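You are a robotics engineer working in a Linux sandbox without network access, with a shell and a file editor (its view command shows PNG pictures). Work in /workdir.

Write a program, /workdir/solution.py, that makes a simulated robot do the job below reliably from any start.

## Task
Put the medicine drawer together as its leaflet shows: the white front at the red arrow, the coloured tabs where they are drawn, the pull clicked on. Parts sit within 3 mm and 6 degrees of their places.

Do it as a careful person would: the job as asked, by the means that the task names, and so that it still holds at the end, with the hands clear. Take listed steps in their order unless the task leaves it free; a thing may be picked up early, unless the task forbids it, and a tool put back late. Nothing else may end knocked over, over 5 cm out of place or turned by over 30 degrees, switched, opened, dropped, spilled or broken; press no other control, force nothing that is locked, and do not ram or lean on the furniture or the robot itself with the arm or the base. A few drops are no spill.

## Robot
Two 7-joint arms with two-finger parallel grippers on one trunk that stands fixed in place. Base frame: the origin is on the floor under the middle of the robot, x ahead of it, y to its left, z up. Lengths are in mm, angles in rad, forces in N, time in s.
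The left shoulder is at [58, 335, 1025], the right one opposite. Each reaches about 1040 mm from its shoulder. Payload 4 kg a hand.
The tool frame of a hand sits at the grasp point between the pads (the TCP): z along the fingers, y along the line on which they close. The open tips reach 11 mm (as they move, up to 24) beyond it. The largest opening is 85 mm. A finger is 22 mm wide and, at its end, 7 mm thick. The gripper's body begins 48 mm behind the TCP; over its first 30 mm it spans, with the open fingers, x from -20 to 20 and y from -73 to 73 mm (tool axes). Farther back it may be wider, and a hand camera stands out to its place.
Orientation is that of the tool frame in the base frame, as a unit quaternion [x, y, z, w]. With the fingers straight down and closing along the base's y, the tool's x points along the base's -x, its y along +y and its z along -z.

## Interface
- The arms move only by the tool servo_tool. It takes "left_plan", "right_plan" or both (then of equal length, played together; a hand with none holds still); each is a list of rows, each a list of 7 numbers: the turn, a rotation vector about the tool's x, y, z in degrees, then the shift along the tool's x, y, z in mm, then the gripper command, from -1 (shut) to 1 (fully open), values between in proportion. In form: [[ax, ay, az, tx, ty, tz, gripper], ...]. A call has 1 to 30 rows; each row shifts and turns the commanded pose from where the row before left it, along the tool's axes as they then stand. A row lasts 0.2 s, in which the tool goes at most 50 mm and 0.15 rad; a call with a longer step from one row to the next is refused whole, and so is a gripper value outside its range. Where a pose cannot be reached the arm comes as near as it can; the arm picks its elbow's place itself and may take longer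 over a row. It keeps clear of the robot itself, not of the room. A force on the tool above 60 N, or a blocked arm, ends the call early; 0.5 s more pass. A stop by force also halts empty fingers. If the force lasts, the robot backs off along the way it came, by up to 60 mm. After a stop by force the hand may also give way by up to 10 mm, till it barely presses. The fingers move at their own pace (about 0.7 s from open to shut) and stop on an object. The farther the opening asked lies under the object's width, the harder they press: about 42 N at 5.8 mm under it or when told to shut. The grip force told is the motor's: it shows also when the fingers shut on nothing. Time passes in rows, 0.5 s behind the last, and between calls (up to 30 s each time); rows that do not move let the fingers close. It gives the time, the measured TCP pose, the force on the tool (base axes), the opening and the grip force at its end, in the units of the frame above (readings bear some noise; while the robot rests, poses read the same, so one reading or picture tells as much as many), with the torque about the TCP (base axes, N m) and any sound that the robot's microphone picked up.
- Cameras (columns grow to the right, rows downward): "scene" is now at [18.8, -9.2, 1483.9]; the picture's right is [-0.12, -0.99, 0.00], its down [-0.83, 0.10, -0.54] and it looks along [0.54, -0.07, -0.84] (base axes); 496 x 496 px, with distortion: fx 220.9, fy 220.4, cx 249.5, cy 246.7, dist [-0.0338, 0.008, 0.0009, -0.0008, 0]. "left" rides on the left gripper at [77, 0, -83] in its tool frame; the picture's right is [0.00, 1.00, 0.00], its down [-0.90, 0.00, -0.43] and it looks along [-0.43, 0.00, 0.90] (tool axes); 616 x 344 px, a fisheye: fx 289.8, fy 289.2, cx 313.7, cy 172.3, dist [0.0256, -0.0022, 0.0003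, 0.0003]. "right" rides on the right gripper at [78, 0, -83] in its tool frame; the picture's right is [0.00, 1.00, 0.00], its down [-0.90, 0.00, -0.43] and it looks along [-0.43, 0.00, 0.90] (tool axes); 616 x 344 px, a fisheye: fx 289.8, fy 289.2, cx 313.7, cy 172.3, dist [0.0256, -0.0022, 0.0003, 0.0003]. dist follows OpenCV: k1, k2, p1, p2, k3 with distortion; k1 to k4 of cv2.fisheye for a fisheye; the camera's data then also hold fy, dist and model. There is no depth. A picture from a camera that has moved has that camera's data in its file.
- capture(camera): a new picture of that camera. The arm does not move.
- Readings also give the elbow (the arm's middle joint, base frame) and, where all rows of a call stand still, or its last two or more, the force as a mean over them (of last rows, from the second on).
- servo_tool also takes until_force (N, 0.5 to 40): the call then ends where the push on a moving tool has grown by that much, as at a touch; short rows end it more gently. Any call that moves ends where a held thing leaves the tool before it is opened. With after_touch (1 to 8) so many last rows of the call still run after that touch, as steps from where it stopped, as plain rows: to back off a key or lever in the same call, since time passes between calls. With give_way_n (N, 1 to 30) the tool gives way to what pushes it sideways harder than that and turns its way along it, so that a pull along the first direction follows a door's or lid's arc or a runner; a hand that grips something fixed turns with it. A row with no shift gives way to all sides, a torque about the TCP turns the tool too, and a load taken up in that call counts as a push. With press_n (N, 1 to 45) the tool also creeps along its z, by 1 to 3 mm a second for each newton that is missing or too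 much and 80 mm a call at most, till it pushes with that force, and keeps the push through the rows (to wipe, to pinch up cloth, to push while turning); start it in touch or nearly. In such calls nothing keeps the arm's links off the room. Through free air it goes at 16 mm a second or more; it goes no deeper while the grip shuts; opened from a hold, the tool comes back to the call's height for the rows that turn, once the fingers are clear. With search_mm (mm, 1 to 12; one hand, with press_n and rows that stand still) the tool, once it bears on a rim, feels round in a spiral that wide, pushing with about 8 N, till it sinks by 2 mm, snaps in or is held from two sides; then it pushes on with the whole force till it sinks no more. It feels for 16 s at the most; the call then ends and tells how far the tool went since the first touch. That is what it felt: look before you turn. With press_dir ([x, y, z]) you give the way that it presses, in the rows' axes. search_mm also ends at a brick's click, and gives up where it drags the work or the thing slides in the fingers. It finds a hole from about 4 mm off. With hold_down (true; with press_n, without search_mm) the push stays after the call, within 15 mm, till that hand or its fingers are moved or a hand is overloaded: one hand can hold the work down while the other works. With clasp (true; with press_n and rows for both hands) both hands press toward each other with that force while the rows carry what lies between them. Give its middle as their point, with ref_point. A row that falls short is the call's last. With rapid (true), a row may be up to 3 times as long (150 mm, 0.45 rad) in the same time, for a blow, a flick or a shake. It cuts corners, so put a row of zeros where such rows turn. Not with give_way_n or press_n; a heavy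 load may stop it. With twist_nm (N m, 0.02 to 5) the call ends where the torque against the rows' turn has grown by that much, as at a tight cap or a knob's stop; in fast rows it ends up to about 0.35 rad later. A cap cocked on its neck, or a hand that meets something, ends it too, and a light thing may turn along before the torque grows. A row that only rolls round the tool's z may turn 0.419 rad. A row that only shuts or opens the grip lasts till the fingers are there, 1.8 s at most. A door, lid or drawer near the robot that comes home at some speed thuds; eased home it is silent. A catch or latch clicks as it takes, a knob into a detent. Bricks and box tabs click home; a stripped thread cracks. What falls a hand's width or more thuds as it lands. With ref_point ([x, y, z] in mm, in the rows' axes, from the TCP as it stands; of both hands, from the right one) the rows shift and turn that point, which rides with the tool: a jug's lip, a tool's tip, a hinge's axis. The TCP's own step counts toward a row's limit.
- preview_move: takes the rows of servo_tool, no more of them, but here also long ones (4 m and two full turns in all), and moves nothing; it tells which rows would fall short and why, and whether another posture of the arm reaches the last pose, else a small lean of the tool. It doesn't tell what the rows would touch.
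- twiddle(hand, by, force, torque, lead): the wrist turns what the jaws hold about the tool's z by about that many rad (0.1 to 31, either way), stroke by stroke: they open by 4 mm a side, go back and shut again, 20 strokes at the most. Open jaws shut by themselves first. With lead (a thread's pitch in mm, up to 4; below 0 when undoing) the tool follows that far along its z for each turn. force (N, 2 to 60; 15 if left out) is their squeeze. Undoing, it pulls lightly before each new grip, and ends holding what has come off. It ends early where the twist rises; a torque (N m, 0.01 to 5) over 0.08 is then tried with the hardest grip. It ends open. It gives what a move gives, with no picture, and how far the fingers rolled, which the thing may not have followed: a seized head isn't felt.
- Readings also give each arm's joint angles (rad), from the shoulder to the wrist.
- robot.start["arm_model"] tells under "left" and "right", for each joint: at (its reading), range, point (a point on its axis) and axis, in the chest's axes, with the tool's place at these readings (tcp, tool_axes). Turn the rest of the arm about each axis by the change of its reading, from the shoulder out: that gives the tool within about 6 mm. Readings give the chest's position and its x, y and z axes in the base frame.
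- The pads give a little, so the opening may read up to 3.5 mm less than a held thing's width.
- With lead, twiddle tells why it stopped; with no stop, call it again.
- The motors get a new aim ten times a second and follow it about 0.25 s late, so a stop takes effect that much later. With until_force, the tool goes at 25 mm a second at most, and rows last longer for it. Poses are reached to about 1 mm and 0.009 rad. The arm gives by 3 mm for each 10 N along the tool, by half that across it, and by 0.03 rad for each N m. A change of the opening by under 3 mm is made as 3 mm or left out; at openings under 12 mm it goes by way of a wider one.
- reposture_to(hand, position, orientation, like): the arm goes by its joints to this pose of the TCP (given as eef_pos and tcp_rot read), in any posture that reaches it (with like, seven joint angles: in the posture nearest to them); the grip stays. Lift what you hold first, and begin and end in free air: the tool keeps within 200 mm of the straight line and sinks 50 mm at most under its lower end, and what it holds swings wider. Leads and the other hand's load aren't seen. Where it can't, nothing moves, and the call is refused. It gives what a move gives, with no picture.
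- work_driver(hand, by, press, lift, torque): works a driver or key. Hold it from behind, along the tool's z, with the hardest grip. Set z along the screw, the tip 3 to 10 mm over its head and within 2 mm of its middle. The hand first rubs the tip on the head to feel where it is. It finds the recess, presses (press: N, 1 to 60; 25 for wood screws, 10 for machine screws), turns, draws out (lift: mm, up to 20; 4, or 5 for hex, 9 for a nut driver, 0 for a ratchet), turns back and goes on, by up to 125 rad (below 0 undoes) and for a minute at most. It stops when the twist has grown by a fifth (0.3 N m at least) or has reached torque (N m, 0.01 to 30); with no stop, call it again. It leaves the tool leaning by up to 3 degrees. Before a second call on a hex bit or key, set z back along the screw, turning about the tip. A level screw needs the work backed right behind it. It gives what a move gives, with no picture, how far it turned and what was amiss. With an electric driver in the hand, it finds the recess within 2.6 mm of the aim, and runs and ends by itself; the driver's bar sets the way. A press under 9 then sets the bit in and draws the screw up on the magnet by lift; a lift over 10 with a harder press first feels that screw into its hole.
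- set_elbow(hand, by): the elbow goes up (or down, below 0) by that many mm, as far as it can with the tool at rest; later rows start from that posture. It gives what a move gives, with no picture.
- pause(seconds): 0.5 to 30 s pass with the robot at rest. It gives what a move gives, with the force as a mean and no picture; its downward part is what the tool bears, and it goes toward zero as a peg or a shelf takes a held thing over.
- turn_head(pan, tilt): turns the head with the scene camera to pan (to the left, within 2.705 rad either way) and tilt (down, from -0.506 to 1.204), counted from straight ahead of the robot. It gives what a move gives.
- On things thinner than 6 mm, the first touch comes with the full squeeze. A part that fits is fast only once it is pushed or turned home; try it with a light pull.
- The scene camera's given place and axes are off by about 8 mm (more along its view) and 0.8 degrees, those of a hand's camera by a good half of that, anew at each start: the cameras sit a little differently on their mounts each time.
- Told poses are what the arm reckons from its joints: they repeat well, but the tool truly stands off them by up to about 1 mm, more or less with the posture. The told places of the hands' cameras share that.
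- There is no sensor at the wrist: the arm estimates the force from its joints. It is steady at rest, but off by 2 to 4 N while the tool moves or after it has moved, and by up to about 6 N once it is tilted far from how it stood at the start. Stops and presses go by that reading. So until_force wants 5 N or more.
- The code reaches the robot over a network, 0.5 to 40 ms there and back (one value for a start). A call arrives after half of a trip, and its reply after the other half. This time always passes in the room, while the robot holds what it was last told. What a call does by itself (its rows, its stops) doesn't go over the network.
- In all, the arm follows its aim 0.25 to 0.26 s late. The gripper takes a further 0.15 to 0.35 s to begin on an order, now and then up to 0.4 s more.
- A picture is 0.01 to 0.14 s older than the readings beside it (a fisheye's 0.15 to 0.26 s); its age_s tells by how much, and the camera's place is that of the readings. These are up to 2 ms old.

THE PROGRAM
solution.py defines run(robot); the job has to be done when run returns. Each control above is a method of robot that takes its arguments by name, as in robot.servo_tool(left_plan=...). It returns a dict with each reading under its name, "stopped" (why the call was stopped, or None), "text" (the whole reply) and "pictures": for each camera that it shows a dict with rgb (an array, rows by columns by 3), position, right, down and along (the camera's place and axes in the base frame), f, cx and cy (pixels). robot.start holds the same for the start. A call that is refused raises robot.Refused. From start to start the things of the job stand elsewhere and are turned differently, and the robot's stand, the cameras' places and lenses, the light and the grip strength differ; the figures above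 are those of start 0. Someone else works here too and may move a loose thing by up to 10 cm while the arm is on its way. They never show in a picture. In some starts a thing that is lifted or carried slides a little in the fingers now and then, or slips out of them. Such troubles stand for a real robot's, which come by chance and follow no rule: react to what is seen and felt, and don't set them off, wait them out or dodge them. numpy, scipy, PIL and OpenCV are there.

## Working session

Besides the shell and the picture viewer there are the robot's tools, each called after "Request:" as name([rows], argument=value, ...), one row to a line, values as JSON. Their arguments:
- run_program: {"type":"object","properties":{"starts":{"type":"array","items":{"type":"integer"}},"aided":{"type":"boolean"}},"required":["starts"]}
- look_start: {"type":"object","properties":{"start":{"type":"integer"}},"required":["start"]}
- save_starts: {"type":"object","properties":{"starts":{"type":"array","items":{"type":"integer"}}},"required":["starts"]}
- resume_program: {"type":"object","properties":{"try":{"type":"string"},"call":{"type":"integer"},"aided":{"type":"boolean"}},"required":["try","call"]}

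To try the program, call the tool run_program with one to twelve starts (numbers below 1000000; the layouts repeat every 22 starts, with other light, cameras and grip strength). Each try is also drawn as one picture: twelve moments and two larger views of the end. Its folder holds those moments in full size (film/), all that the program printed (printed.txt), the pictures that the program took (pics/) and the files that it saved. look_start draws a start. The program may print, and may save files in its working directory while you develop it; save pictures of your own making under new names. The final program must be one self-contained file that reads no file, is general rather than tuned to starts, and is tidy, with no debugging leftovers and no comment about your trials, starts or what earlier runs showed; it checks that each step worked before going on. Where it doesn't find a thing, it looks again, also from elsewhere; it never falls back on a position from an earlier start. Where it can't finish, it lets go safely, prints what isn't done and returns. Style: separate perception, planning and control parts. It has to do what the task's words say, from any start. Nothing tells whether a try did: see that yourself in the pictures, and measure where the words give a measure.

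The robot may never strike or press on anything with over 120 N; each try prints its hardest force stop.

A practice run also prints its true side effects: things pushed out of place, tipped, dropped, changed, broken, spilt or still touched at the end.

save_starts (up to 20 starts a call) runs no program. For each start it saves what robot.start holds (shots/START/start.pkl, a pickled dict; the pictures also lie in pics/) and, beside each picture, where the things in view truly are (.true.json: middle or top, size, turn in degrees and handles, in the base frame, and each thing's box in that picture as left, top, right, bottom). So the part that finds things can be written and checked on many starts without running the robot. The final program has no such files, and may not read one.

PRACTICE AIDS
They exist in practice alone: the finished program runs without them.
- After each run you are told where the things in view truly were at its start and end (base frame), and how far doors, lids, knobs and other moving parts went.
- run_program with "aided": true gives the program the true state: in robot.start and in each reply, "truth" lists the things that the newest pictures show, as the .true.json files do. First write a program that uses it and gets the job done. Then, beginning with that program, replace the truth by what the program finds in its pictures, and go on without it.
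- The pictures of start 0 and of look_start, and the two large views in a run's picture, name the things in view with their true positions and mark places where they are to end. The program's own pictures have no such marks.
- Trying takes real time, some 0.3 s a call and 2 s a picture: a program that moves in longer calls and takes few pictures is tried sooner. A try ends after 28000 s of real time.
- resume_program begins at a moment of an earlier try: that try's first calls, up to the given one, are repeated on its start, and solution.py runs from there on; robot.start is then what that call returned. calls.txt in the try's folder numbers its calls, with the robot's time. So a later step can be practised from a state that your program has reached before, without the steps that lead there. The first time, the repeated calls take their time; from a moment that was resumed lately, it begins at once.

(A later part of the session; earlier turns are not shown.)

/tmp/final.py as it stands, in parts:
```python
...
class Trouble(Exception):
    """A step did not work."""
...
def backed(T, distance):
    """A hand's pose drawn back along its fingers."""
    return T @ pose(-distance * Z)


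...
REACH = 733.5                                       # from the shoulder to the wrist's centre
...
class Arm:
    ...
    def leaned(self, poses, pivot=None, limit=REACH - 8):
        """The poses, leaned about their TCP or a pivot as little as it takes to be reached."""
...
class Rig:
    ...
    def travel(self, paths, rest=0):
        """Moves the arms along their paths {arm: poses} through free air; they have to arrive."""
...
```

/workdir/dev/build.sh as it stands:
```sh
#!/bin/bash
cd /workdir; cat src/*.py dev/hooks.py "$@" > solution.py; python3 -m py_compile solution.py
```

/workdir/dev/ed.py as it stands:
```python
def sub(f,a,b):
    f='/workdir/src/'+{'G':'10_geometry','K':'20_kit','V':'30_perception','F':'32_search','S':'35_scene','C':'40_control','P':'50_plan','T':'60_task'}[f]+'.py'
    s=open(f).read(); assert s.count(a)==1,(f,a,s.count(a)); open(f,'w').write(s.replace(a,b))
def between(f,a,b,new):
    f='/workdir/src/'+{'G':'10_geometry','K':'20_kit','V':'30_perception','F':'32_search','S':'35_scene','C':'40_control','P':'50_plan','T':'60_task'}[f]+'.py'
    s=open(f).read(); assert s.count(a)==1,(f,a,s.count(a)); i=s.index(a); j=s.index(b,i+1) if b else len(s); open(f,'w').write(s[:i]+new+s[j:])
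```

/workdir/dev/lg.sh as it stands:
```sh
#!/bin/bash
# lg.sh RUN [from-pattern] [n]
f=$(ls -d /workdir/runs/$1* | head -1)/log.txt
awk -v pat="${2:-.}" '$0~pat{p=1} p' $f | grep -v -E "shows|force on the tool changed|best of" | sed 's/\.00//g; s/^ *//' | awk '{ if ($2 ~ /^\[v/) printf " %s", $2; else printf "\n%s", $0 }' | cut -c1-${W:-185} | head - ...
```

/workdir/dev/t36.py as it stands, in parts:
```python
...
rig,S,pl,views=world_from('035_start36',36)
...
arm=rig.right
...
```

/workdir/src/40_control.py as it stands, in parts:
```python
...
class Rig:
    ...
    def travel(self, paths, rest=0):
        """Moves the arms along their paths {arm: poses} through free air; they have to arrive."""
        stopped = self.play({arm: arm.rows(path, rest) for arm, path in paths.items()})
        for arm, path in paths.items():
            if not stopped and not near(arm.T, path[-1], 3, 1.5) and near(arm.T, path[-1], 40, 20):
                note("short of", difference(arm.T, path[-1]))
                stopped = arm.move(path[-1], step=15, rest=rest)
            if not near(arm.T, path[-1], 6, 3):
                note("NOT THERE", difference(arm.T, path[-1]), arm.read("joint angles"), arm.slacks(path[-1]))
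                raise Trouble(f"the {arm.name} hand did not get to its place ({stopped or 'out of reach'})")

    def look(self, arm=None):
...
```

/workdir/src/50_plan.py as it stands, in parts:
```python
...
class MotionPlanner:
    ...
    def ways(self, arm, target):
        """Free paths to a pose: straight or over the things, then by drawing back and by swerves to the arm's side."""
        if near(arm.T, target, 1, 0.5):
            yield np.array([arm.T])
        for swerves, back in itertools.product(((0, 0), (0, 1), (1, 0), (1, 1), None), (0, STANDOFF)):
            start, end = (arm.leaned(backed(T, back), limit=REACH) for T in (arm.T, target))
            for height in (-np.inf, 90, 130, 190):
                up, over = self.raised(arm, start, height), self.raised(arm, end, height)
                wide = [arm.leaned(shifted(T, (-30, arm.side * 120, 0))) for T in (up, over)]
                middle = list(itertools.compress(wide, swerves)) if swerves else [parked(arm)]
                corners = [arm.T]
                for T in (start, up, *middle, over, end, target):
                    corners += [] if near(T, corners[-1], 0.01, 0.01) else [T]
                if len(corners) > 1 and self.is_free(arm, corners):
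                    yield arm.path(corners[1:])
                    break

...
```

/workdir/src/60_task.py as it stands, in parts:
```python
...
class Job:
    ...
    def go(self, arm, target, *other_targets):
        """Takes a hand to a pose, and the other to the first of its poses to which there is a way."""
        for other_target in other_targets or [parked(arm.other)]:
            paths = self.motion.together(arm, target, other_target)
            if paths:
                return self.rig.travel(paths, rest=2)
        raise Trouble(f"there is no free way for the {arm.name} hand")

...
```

```bash
cd /workdir && cp -r src old/src_ctx8 && cd dev && python3 - <<'EOF'
from ed import *
sub('P',"start, end = (arm.leaned(backed(T, back), limit=REACH) for T in (arm.T, target))",
        "start, end = (arm.leaned(backed(T, back), limit=REACH) if back else T for T in (arm.T, target))")
sub('C','''        """Moves the arms along their paths {arm: poses} through free air; they have to arrive."""''',
        '''        """Moves the arms along their paths {arm: poses}; returns False if they are in each other's way."""''')
sub('C','''                raise Trouble(f"the {arm.name} hand did not get to its place ({stopped or 'out of reach'})")
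''','''                if "would meet the other arm" in self.readings["text"]:
                    return False
                raise Trouble(f"the {arm.name} hand did not get to its place ({stopped or 'out of reach'})")
        return True
''')
sub('T','''and the other to the first of its poses to which there is a way."""''','''and the other to the first of its poses that it can get to."""''')
sub('T','''            if paths:
                return self.rig.travel(paths, rest=2)
''','''            if paths and self.rig.travel(paths, rest=2):
                return
''')
EOF
python3 t36.py | tail -9 | head -1; cd ..; W=200 dev/lg.sh 035_start32 "PICK third" 60
```

```text
10 True

209.1 PICK third short divider l w4.0 tip[0 -33 29] z[0 -0.50 -0.87] x[0 -0.90 0.50] 22 skew 1.91 [v023_pick]
216.5 reached [0.21 -0.38 0.12 0.12 -0.33 0.01] [-0.80 0.60 0.40]
219.1 gripped 3.90 4 [0.80 0.70 1.30] [-0.81 -0.39 -0.12 0.08 0.18 0.16]
220.5 lifted 3.90
220.5 plans [0.98]
222.5     > servo_tool stopped in row 6 (left hand): the held thing left the tool; the commanded pose is now the measured one
222.5 DROP at [[752.80 145.20 891.50] [553.70 -289.50 957.30]]
222.5 TROUBLE the part slipped out of the fingers
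224.9 checkpoint at call 133 [v024_search]
233.6 FIND third short divider 4051 0.97 0.92 0.25 [90.62 190.83 4.82 2.85 -74.05 2.53]
233.6 notches [48.40 -1.92] [v025_close]
268.3 FIND third short divider 2502 0.86 0.96 -0.39 [91.57 191.38 2.81 3.16 -71.05 2.55]
268.3 notches [44.63 -18.54]
268.3 rest 18.91 [0.91]
268.3 plans [21.43 21.08 13.99 30.34]
268.3 PICK third short divider l w44.6 tip[-9 -56 20] z[-0.94 0 -0.34] x[-0 -1 0] 7 skew 0 [v026_pick]
287.5 reached [0.42 0.36 1.20 -0.19 0 -0.26] [-0.50 -0.20 3.50]
291.2 felt down [-0.15 0.03 1.41 -0.11 0.09 0.23]
294.2 gripped 3.90 44.60 [-8.10 -0.30 11.30] [0.74 0.73 -1.82 -0.36 0.33 0.47]
297.6 TROUBLE the fingers did not get hold of the third short divider
297.6 checkpoint at call 156 [v027_search]
306.3 FIND third short divider 3247 0.88 0.88 -0.55 [69.45 189.81 -0.22 0.85 0.39 -176.72]
306.3 notches [34.95 4.90] [v028_close]
341.6 FIND third short divider 1157 0.87 0.94 -0.55 [69.36 190.40 -0.36 -0.13 -0.32 3.13]
341.6 notches [32.02 8.06]
341.6 rest 0.34 [0.96]
341.6 plans [1.33 7.25]
341.6 PICK third short divider l w4.0 tip[0 -24 25] z[0 -0.26 -0.97] x[0 -1 0.30] 22 skew 0 [v029_pick]
361.1 reached [-0.38 0.05 0.06 -0.04 0.04 0.09] [-2.30 1.30 1.80]
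362.6 gripped 3.90 4 [-2.20 1.60 2.70] [0.02 -0.04 -0.25 -0.04 0.04 0.09]
364.0 lifted 3.90
364.0 plans [0.85]
368.9 in fingers 2 [449.47 446.55] 449.47 0.70
368.9 notches [19 -22.05]
368.9 measure [0.39 0.83] [0.08 -0.82 -1.16 -0.29 0.01 -0.37] base [0.76 0.72] [v030_held]
368.9 miss [0.91 -1.43 22.77 -0.36 0.04 -0.10] 0.90
374.7 in fingers 2 [330.08 337.17] 337.17 0.76
374.7 notches [17.51 -23]
374.7 measure [0.68 0.97] [-0.13 0.01 0.31 0.09 -0.11 0.18] base [0.72 0.71] [v031_held]
374.7 miss [-0.17 0.88 0.83 0.22 -0.23 0.07] 0.91
384.2 lowered [0.17 0.06 -0.12 -0.27 -0.09 -0.11] [-3.90 0.20 6.80]
387.6 in place [0.98]
387.6 SEATED third short divider True [0.07 -0.42 -0.34 -0.02 0.03 0.01] [v032_done]
387.6 checkpoint at call 189
387.6 plans [1.40 1.35]
387.6 PICK red tab r w10.8 tip[0 2 22] z[0 0.26 -0.97] x[0 1 0.30] 22 skew 0 [v033_pick]
397.3 reached [-0.20 -0.12 -0.27 -0.06 0.19 0.03] [-1.50 1.70 0.50]
398.8 gripped 10.80 10.80 [-1.60 1.70 0.70] [-0.18 -0.12 -0.36 0.10 0.19 0.05]
400.2 lifted 10.80
400.2 plans [0.77]
403.7 in fingers 2 [262.87 264.93] 264.93 0.69
403.7 measure [0.80 0.62] [-0.53 -0.32 -0.60 -0.32 -0.06 -0.42] base [0.79 0.87] [v034_held]
403.7 miss [-0.13 0.21 10.06 -0.30 -0.24 -0.69] 0.72
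409.0 in fingers 2 [237.44 238.43] 238.43 0.66
409.0 measure [0.73 0.61] [-0.13 -0.11 0.81 -0.08 -0.14 -0.29] base [0.73 0.86] [v035_held]
409.0 miss [-0.34 0.06 0.79 0.18 -0.29 0.10] 0.78
416.3 lowered [0.10 0.19 1.19 0.10 -0.21 0.12] [-1.50 0.90 4.80]
419.3 in place [0.63]
419.3 SEATED red tab True [0.02 0.02 0.04 -0.27 -0.06 -0.12] [v036_done]
```

```bash
cd /workdir/dev && python3 t36.py | grep "|" | tr '|' '\n' | awk '{printf "%s ", $1}'; cd ..; cat dev/resume.sh; dev/resume.sh 035_start33 263
```

```text
10 10 10 5 10 10 10 10 5 10 10 10 10 5 5 5 10 10 10 10 10 10 5 5 10 10 10 10 5 10  #!/bin/bash
# resume.sh RUN CALL [extra files]
cd /workdir; f=$(ls runs/$1*/state_$2.pkl | head -1)
python3 -c "
import pickle,numpy as np
np.set_printoptions(legacy='1.25',precision=10)
print('from numpy import array\n_STATE =',pickle.load(open('$f','rb')));print('_st[\"calls\"] = $2')" > /tmp/state.py
shift; shift; dev/build.sh /tmp/state.py "$@"
```

Request:
resume_program(try="035_start33", call=263)

```text
start 33: the program ran to its end; ended at 635 s after 36 calls; force stops 0; side effects: none; picture: runs/038_start33/film.png
truly, at the start (base frame, mm): drawer front middle [560.0, 225.0, 786.0], turned -90.0 degrees; drawer back middle [620.0, 225.0, 776.0], turned 90.0 degrees; long divider middle [680.0, -115.0, 774.0], turned 0.0 degrees; short divider middle [680.0, 225.0, 774.0], turned -90.0 degrees; red index tab middle [680.0, -180.0, 775.0], turned -90.0 degrees; short divider middle [800.0, 225.0, 774.0], turned -90.0 degrees; yellow index tab middle [740.0, -180.0, 775.0], turned -90.0 degrees; short divider middle [740.0, 225.0, 774.0], turned -90.0 degrees; blue index tab middle [800.0, -180.0, 775.0], turned -90.0 degrees; name plate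 middle [670.0, -248.0, 769.0], turned -90.0 degrees; teal pull middle [562.0, -169.0, 771.0], turned 78.0 degrees; folded green t-shirt middle [661.0, -425.0, 771.0], turned -89.0 degrees; plaster pack middle [565.0, 420.0, 748.0], turned -87.0 degrees; folded green t-shirt middle [660.0, -433.0, 750.0], turned -91.0 degrees; medicine drawer carcass middle [690.0, 20.0, 778.0], turned -90.0 degrees; gauze pack middle [640.0, 415.0, 748.0], turned -94.0 degrees
truly, at the end (base frame, mm): drawer front middle [591.0, 21.0, 791.0], turned -90.0 degrees; drawer back middle [791.0, 19.0, 781.0], turned 90.0 degrees; long divider middle [691.0, 20.0, 779.0], turned 0.0 degrees; short divider middle [741.0, 20.0, 779.0], turned -90.0 degrees; red index tab middle [642.0, 56.0, 804.0], turned -89.0 degrees; short divider middle [641.0, 20.0, 779.0], turned -90.0 degrees; yellow index tab middle [691.0, -16.0, 804.0], turned -90.0 degrees; short divider middle [691.0, 20.0, 779.0], turned -90.0 degrees; blue index tab middle [742.0, 56.0, 804.0], turned -91.0 degrees; name plate middle [582.0, 21.0, 810.0], turned -90.0 degrees; teal pull middle [580.0, 21.0, 807.0], turned -90.0 degrees; plaster pack middle [565.0, 420.0, 748.0], turned -87.0 degrees; folded green t-shirt middle [661.0, -425.0, 771.0], turned -89.0 degrees; gauze pack middle [640.0, 415.0, 748.0], turned -94.0 degrees; folded green t-shirt middle [660.0, -433.0, 750.0], turned -91.0 degrees; ointment pack middle [715.0, 420.0, 748.0], turned -88.0 degrees
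The drawer is put together.
```

```bash
cd /workdir && dev/build.sh; W=200 dev/lg.sh 038_start33 "PICK name" 40
```

```text
567.1 PICK name plate r w2.0 tip[0 0 30] z[0 -0 -1] x[0 1 -0] 22 skew 0 [v001_pick]
574.9 reached [-0.87 0.05 -0.61 -0.16 -0 -0.27] [0.10 0.70 0.40]
577.5 gripped 2.50 2 [0.20 0.30 0.80] [0.43 0.65 0.39 -0.16 -0 -0.27]
578.9 lifted 2.50
578.9 plans [4.43]
585.1 in fingers 2 [246.12 244.92] 246.12 0.80
585.1 measure [0.63 1] [0.56 -0.03 -0.87 0.03 -0.07 -0.05] base [0.64 0.75] [v002_held]
585.1 miss [2.18 1.12 10.14 0.08 -0.26 -0.07] 4.16
590.6 in fingers 2 [236.07 227.27] 236.07 0.73
590.6 measure [0.56 1] [-0.13 0.36 0.12 0.11 0.27 -0.20] base [0.65 0.73] [v003_held]
590.6 miss [-0.11 -0.29 0.70 0.11 0.16 -0.27] 4.20
598.1 lowered [0.12 -0.15 6.47 0.11 -0.16 -0.02] [-1.30 1 2.40]
600.5 in place [0.64 0.67 0.50]
600.5 SEATED name plate True [0.29 -0.42 3.63 0.04 0.76 0.06] [v004_done]
600.5 PUSH r w0.0 tip[0 0 36] z[0 0 -1] x[0 1 0]
607.5 press 15 [-2.40 -2.70 14.90] [584.80 20.80 851.40]
607.5 felt -0.61
608.8 in place [0.60]
608.8 SEATED name plate True [0.32 -0.12 -1.01 0.07 0.82 -0.09] [v005_done]
608.8 checkpoint at call 291 [v006_check]
623.2 CHECK []
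```

```bash
cd /workdir; python3 dev/final.py /tmp/final.py && grep -n "^# [A-Z]" /tmp/final.py | head -40 && sed -n 1,420p /tmp/final.py
```

```text
2309 lines
25:# Geometry; most of it also takes arrays of poses
285:# The kit: shapes of its pieces and what the leaflet shows
287:# The kit's frame lies on the board under the carcass's middle, x toward the
347:# Lines along the lettering on both faces of the plate.
352:# Room that is left to other things on the table: low ones beside the board, tall ones behind it.
426:# Perception
732:# Colours as log(red / green), log(blue / green) and log(brightness), each less the board's; then their spreads.
854:# Spreads of what a fit may change: shifts along, then turns about the body's x, y and z.
1131:# Control
1371:# Planning
1909:# The job
1911:# From where the hands' cameras overlook the board: x, y toward the hand's own side, height, heading, lean.
"""Puts the medicine drawer together in the order of its leaflet.

One hand holds a part over its place while both hand cameras measure how it
stands to its grooves; then it is lowered by feel, let go and looked at again.
A part that has left its stand or the fingers is searched for, taken as it lies
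and, where that grasp won't do, handed to the other hand.
Lengths are in mm, angles in degrees, poses are 4 x 4 matrices in the base frame.
"""
import contextlib
import functools
import itertools
from dataclasses import dataclass, field

import cv2
import numpy as np
from scipy.spatial import cKDTree
from scipy.spatial.transform import Rotation


class Trouble(Exception):
    """A step did not work."""


# ----------------------------------------------------------------------------
# Geometry; most of it also takes arrays of poses
# ----------------------------------------------------------------------------
X, Y, Z = np.eye(3)
inverse = np.linalg.inv


def length(v):
    return np.linalg.norm(v, axis=-1)


def unit(v):
    return v / (length(v)[..., None] + 1e-12)


def dot(a, b):
    return (a * b).sum(-1)


def angle_between(a, b):
    return np.degrees(np.arctan2(length(np.cross(a, b)), dot(a, b)))


def turn(vector):
    """Rotation matrix of a rotation vector."""
    return Rotation.from_rotvec(np.radians(vector)).as_matrix()


def pose(position=(0, 0, 0), R=np.eye(3)):
    position = np.asarray(position, float)
    T = np.zeros(np.broadcast_shapes(position.shape[:-1], R.shape[:-2]) + (4, 4))
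    T[..., :3, :3], T[..., :3, 3], T[..., 3, 3] = R, position, 1
    return T


def carry(T, points):
    points = np.asarray(points, float)
    shift = T[..., None, :3, 3] if T.ndim > 2 and points.ndim > 1 else T[..., :3, 3]
    return points @ np.swapaxes(T[..., :3, :3], -1, -2) + shift


def motion(step):
    """Pose of a step: a shift (its first three numbers) and a turn."""
    return pose(step[..., :3], turn(step[..., 3:]))


def difference(A, B):
    """The step, in the axes of A, that takes pose A to pose B."""
    D = inverse(A) @ B
    angles = np.degrees(Rotation.from_matrix(D[..., :3, :3]).as_rotvec())
    return np.concatenate([D[..., :3, 3], angles], axis=-1)


def near(A, B, distance, angle):
    step = difference(A, B)
    return (length(step[..., :3]) < distance) & (length(step[..., 3:]) < angle)


def shifted(T, shift):
    return pose(shift) @ T


def backed(T, distance):
    """A hand's pose drawn back along its fingers."""
    return T @ pose(-distance * Z)


def turned_about(T, point, vector):
    return pose(point, turn(vector)) @ pose(-point) @ T


def grid(ranges):
    """All steps with the given (reach, spacing) on some of the six axes."""
    axes = [np.arange(-r[0], r[0] + 1e-6, r[1]) if r else [0.0] for r in map(ranges.get, range(6))]
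    return np.stack(np.meshgrid(*axes), axis=-1).reshape(-1, 6)


def combinations(*values):
    """All combinations of some lists of values, as one column for each list."""
    return [column.reshape(-1, 1) for column in np.meshgrid(*values)]


def box(x0, x1, y0, y1, z0, z1):
    return np.sort([[x0, y0, z0], [x1, y1, z1]], axis=0).astype(float)


def both_sides(x0, x1, y0, y1, z0, z1):
    return [box(x0, x1, y0, y1, z0, z1), box(x0, x1, -y0, -y1, z0, z1)]


def box_corners(boxes):
    return boxes[:, np.array(list(np.ndindex(2, 2, 2))), np.arange(3)]


def cast(boxes, eye, rays):
    """How far each ray goes from the eye till it enters one of the boxes."""
    enter, leave = 0.0, np.inf
    rays = np.where(np.abs(rays) < 1e-9, 1e-9, rays)
    for axis in range(3):
        a = (boxes[:, 0, axis] - eye[axis]) / rays[:, axis, None]
        b = (boxes[:, 1, axis] - eye[axis]) / rays[:, axis, None]
        enter = np.maximum(enter, np.minimum(a, b))
        leave = np.minimum(leave, np.maximum(a, b))
    return np.where(enter < leave - 1e-3, enter, np.inf).min(axis=1)


def in_sight(eye, points, things):
    """Which points are not hidden from the eye by one of the things (boxes, pose)."""
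    rays, distance = unit(points - eye), length(points - eye)
    seen = np.ones(len(points), bool)
    for boxes, T in things:
        seen[seen] = cast(boxes, carry(inverse(T), eye), rays[seen] @ T[:3, :3]) > distance[seen] - 0.3
    return seen


def gaps(boxes, poses, others, T):
    """How far boxes at each of some poses stay from other boxes at T; below 0 they overlap."""
    relative = (inverse(T) @ poses).reshape(-1, 4, 4).astype(np.float32)
    middles, other_middles = (b.mean(1).T.astype(np.float32) for b in (boxes, others))
    halves, other_halves = ((b[:, 1] - b[:, 0]).T.astype(np.float32) / 2 for b in (boxes, others))
    found = [np.zeros(0)]
    for first in range(0, len(relative), 200):
        R, shift = relative[first:first + 200, :3, :3], relative[first:first + 200, :3, 3:]
        own = np.swapaxes(R, 1, 2)
        fixed = np.broadcast_to(np.eye(3, dtype=np.float32), own.shape)
        crossed = np.cross(own[:, :, None], fixed[:, None]).reshape(-1, 9, 3)
        axes = unit(np.concatenate([own, fixed, crossed + 1e-5], axis=1))      # that may part two boxes
        apart = np.abs((axes @ R @ middles + axes @ shift)[..., None] - (axes @ other_middles)[:, :, None])
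        apart -= (np.abs(axes @ R) @ halves)[..., None]
        apart -= (np.abs(axes) @ other_halves)[:, :, None]
        found.append(apart.max(1).min((1, 2)))
    return np.concatenate(found)


def directions(count):
    """Directions spread evenly over the sphere."""
    z, angle = 1 - (2 * np.arange(count) + 1) / count, np.arange(count) * np.pi * (3 - np.sqrt(5))
    return np.c_[np.sqrt(1 - z * z)[:, None] * np.c_[np.cos(angle), np.sin(angle)], z]


SIGHTS = directions(1500)


class Shape:
    """A union of boxes, with points sampled along its edges."""

    def __init__(self, boxes, pitch=2.5, flips=()):
        self.boxes = np.array(boxes)
        self.low, self.high = self.boxes[:, 0].min(0), self.boxes[:, 1].max(0)
        self.middle, self.size = (self.low + self.high) / 2, self.high - self.low
        self.outline = np.array([[self.low, self.high]])
        self.symmetries = [self.flip(180 * axis) for axis in (np.zeros(3), *flips)]
        edges = np.vstack([self._edge(corners, axis, sides, pitch) for corners in self.boxes
                           for axis in range(3) for sides in np.ndindex(2, 2)])
        self.points, self.directions = edges[:, :3], edges[:, 3:]

    def flip(self, vector):
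        """A turn of the shape about its middle."""
        return turned_about(np.eye(4), self.middle, vector)

    def lookalikes(self):
        """No turn, and the turns that leave the shape's outline much as it is, but not the shape."""
        turns = [self.flip(v) for v in np.degrees(Rotation.create_group("O").as_rotvec())]
        kept = []
        for T in sorted(turns, key=lambda T: -np.trace(T)):
            same = any(near(K @ S, T, 1, 1) for K in kept for S in self.symmetries)
            if not same and np.abs(np.abs(T[:3, :3]) @ self.size - self.size).max() < 5:
                kept.append(T)
        return kept

    def telltales(self, points, directions):
        """Which of some edge samples a lookalike does not have."""
        found = np.zeros(len(points), bool)
        for F in self.lookalikes[1:]:
            others = cKDTree(np.c_[carry(F, self.points), 4 * np.abs(self.directions @ F[:3, :3].T)])
            found |= others.query(np.c_[points, 4 * directions])[0] > 1.7
        return found

    def contains(self, points):
        points = points[:, None]
        return ((points > self.boxes[:, 0]) & (points < self.boxes[:, 1])).all(2).any(1)

    def _edge(self, corners, axis, sides, pitch):
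        """Samples on one edge of a box, leaving out where it is only a seam."""
        a, b = (axis + 1) % 3, (axis + 2) % 3
        span = corners[1, axis] - corners[0, axis]
        count = int(np.clip(round(span / pitch), 1, 70))
        points = np.zeros((count, 3))
        points[:, axis] = corners[0, axis] + (np.arange(count) + 0.5) * span / count
        points[:, a], points[:, b] = corners[sides[0], a], corners[sides[1], b]
        aside = 0.05 * np.eye(3)
        filled = sum(self.contains(points + i * aside[a] + j * aside[b]).astype(int)
                     for i in (-1, 1) for j in (-1, 1))
        points = points[filled % 2 == 1]
        return np.c_[points, np.tile(np.eye(3)[axis], (len(points), 1))]

    def skin(self):
        """Patches of the surface: their middles, and their areas as seen from each of the SIGHTS."""
        patches, pitch = [], np.sqrt(np.sort(self.size)[1:].prod() / 50)
        for (low, high), axis, side in itertools.product(self.boxes, range(3), (0, 1)):
            counts = np.where(np.arange(3) == axis, 1, np.ceil((high - low) / pitch)).astype(int)
            cell = (high - low) / counts
            for index in np.ndindex(*counts):
                point, normal = low + (np.array(index) + 0.5) * cell, np.eye(3)[axis] * (2 * side - 1)
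                point += normal * (cell[axis] / 2 + 0.01)
                if not self.contains(point[None])[0]:
                    area = np.maximum(SIGHTS @ normal, 0) * cell.prod() / cell[axis]
                    patches.append((point, area * np.isinf(cast(self.boxes, point, SIGHTS))))
        points, areas = map(np.array, zip(*patches))
        return points, areas.T


class Body:
    """A shape and where it is believed to be; it moves along with its base."""

    def __init__(self, name, shape, local, base=None, colour=None):
        self.name, self.shape, self.colour = name, shape, colour
        self.put(local, base)

    def put(self, local, base=None):
        self.local, self.base = local.copy(), base

    def put_at(self, T, base):
        self.put(inverse(base.T) @ T, base)

    @property
    def T(self):
        return self.base.T @ self.local if self.base else self.local

    @property
    def chain(self):
        """The body itself and all that it rests on."""
        return [self] + (self.base.chain if self.base else [])

    @property
    def thing(self):
        return self.shape.boxes, self.T

    @property
    def middle(self):
        return carry(self.T, self.shape.middle)

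    @property
    def corners(self):
        return carry(self.T, box_corners(self.shape.boxes).reshape(-1, 3))


def clearance(boxes, poses, bodies, far=25.0):
    """How far boxes at each of some poses stay from the bodies, up to far."""
    poses = np.reshape(poses, (-1, 4, 4))
    least = np.full(len(poses), far)
    for body in bodies:
        close = np.flatnonzero(least > 0)
        close = close[gaps(boxes, poses[close], body.shape.outline, body.T) < least[close]]
        least[close] = np.minimum(least[close], gaps(boxes, poses[close], body.shape.boxes, body.T))
    return least


# ----------------------------------------------------------------------------
# The kit: shapes of its pieces and what the leaflet shows
# ----------------------------------------------------------------------------
# The kit's frame lies on the board under the carcass's middle, x toward the
# drawer's back. A part's frame lies in the middle of its lower edge, x along
# its thickness, y along its length, z up.
FLOOR, RIM = 5.0, 55.0
PLAY = 0.4
GROOVES = ((-100, 4), (-50, 2), (0, 2), (50, 2), (100, 4))     # place, half thickness


def spans(start, end, gaps):
    """What is left of a stretch when grooves (place, half thickness) are cut from it."""
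    cuts = [c + s * (half + PLAY) for c, half in gaps for s in (-1, 1)]
    return np.reshape([start, *cuts, end], (-1, 2))


def carcass_boxes():
    boxes = [box(-112, 112, -79, 79, 0, FLOOR)]
    for s in (-1, 1):
        boxes.append(box(-112, 112, s * 74, s * 79, FLOOR, RIM))
        boxes += [box(a, b, s * 70, s * 74, FLOOR, RIM) for a, b in spans(-112, 112, GROOVES)]
    return boxes


def wall_boxes(inward, height):
    """The front or back, with the groove on its inner face."""
    return ([box(-4 * inward, inward, -73.6, 73.6, 0, height)]
            + both_sides(inward, 4 * inward, 2.4, 73.6, 0, height))


def rails(x, y, half_thickness, half_length):
    inner = half_thickness + 0.5
    return [box(x + s * inner, x + s * (inner + 7), y - half_length, y + half_length, 0, 11)
            for s in (-1, 1)]


def stand_boxes():
    """The stands on the board, in which the parts wait."""
    boxes = [box(-103.8, -96.2, -257, -193, 0, 30)]
    for x, half in ((-130, 4), (-70, 4), (-10, 2), (50, 2), (110, 2)):
        boxes += rails(x, 205, half, 55)
    boxes += [box(-80, 60, -135 + s * 2.5, -135 + s * 9.5, 0, 11) for s in (-1, 1)]
    boxes += [box(x - 1.8, x + 1.8, -217, -183, 0, 22) for x in (-10, 50, 110)]
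    return boxes + rails(-20, -268, 1, 20)


CARCASS = Shape(carcass_boxes())
BOARD = Shape([box(-170, 150, -310, 310, -11, 0)], pitch=4)
STANDS = Shape(stand_boxes(), pitch=4)
BACK = Shape(wall_boxes(-1, 50), flips=[X])
FRONT = Shape(wall_boxes(1, 52) + both_sides(-4, 4, 25, 73.6, 52, 70))
SHORT = Shape([box(-2, 2, -73.6, 73.6, 23, 46)] + both_sides(-2, 2, 2.4, 73.6, 0, 23), flips=[Z])
LONG = Shape([box(-2, 2, -98.6, 98.6, 0, 23)]
             + [box(-2, 2, a, b, 23, 46) for a, b in spans(-98.6, 98.6, GROOVES[1:4])], flips=[Z])
TAB = Shape([box(-5.4, 5.4, -15, 15, 14, 32), box(-5.4, -2.4, -15, 15, 0, 14),
             box(2.4, 5.4, -15, 15, 0, 14)], pitch=1.5, flips=[Z])
PULL = Shape([box(-7.3, -4.4, -31, 31, 0, 38.5), box(4.4, 7.3, -31, 31, 21.5, 38.5),
              box(-4.4, 4.4, -24.6, 24.6, 21.5, 38.5), box(-27.4, -7.3, -31, 31, 0, 4.2),
              box(-13.3, -10.2, -21.5, 21.5, 4.2, 8.2)]
             + both_sides(-10.2, -7.3, 25.6, 31, 4.2, 25)
             + both_sides(-13.3, -10.2, 21.5, 31, 4.2, 25), pitch=1.5)
PLATE = Shape([box(-1, 1, -25, 25, 0, 36)], pitch=1.5, flips=[Z])
# Lines along the lettering on both faces of the plate.
LETTERING = grid({0: (1.1, 2.2), 2: (1.5, 1.5)})[:, None, :3] + np.arange(-17, 17.1, 0.5)[:, None] * Y + 22.5 * Z

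TABLE = Shape([box(-400, 600, -900, 900, -60, -11)])
APRONS = [Shape([box(-195, 150, -y, y, -60, -11)]) for y in (345, 480)]     # where things that fall may lie
# Room that is left to other things on the table: low ones beside the board, tall ones behind it.
BESIDE = Shape([box(-200, 200, 350, 900, -11, 20), box(-200, 200, -900, -340, -11, 40),
                box(175, 600, -900, 900, -11, 90), box(195, 600, -900, 900, -11, 280)])

LEAFLET_AXES = turn(17 * Y) @ np.c_[-Y, Z, -X]                  # it leans back behind the board: right, up, out
LENGTHWISE = turn(90 * Z)
PARTS = {                                                       # shape, colour, pose in its stand
    "back": (BACK, "wood", pose((-70, 205, 0))),
    "front": (FRONT, "white", pose((-130, 205, 0))),
    "long divider": (LONG, "grey", pose((-10, -135, 0), LENGTHWISE)),
    "first short divider": (SHORT, "grey", pose((-10, 205, 0))),
    "second short divider": (SHORT, "grey", pose((50, 205, 0))),
    "third short divider": (SHORT, "grey", pose((110, 205, 0))),
    "red tab": (TAB, "red", pose((-10, -200, 8))),
    "yellow tab": (TAB, "yellow", pose((50, -200, 8))),
    "blue tab": (TAB, "blue", pose((110, -200, 8))),
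    "pull": (PULL, "teal", pose((-100, -225, 9))),
    "name plate": (PLATE, "cream", pose((-20, -268, 0))),
}


def kit_shape():
    """Board, carcass and the parts that stand fast in their stands, as one shape."""
    boxes = [*BOARD.boxes, *STANDS.boxes, *CARCASS.boxes]
    for shape, _, home in PARTS.values():
        if shape is not PULL:
            boxes += list(np.sort(carry(home, shape.boxes), axis=1))
    return Shape(boxes, pitch=5)


@dataclass
class Place:
    """Where a part is to end, and how it gets there from above."""
    base: Body
    local: np.ndarray
    depth: float                # from the mouth of its grooves down to its seat
    aside: float = 0.0          # how far along its x it has to come down to the mouth
    clicks: bool = False

    def at(self, height=0.0, aside=0.0):
        return self.base.T @ self.local @ pose((aside, 0, height))

    def miss(self, part):
        """The step from the seat to a part's pose, whichever way round the part may sit."""
        steps = difference(self.at(), part.T @ np.array(part.shape.symmetries))
        return steps[length(steps[:, 3:]).argmin()]

    def has(self, part):
        """Whether a part is in its grooves, at any height."""
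        step = self.miss(part)
        return length(step[:2]) < 2.4 and -3 < step[2] < self.depth - 4 and length(step[3:]) < 5


def leaflet(carcass, parts, drawn):
    """The leaflet's steps in their order, each as {part: place}; its plan has the tabs {colour: (x, y)}."""
    back, front, long, first, second, third, *tabs, pull, plate = parts.values()
    dividers = {50: first, 0: second, -50: third}

    def groove(x, R=np.eye(3)):
        return Place(carcass, pose((x, 0, FLOOR), R), RIM - FLOOR)

    def astride(x, y):
        return Place(dividers[x], pose((0, y, 32)), 14)

    return [{back: groove(100)},
            {front: groove(-100)},
            {long: groove(0, LENGTHWISE)},
            {divider: groove(x) for x, divider in dividers.items()},
            {tab: astride(*drawn[tab.colour]) for tab in tabs},
```

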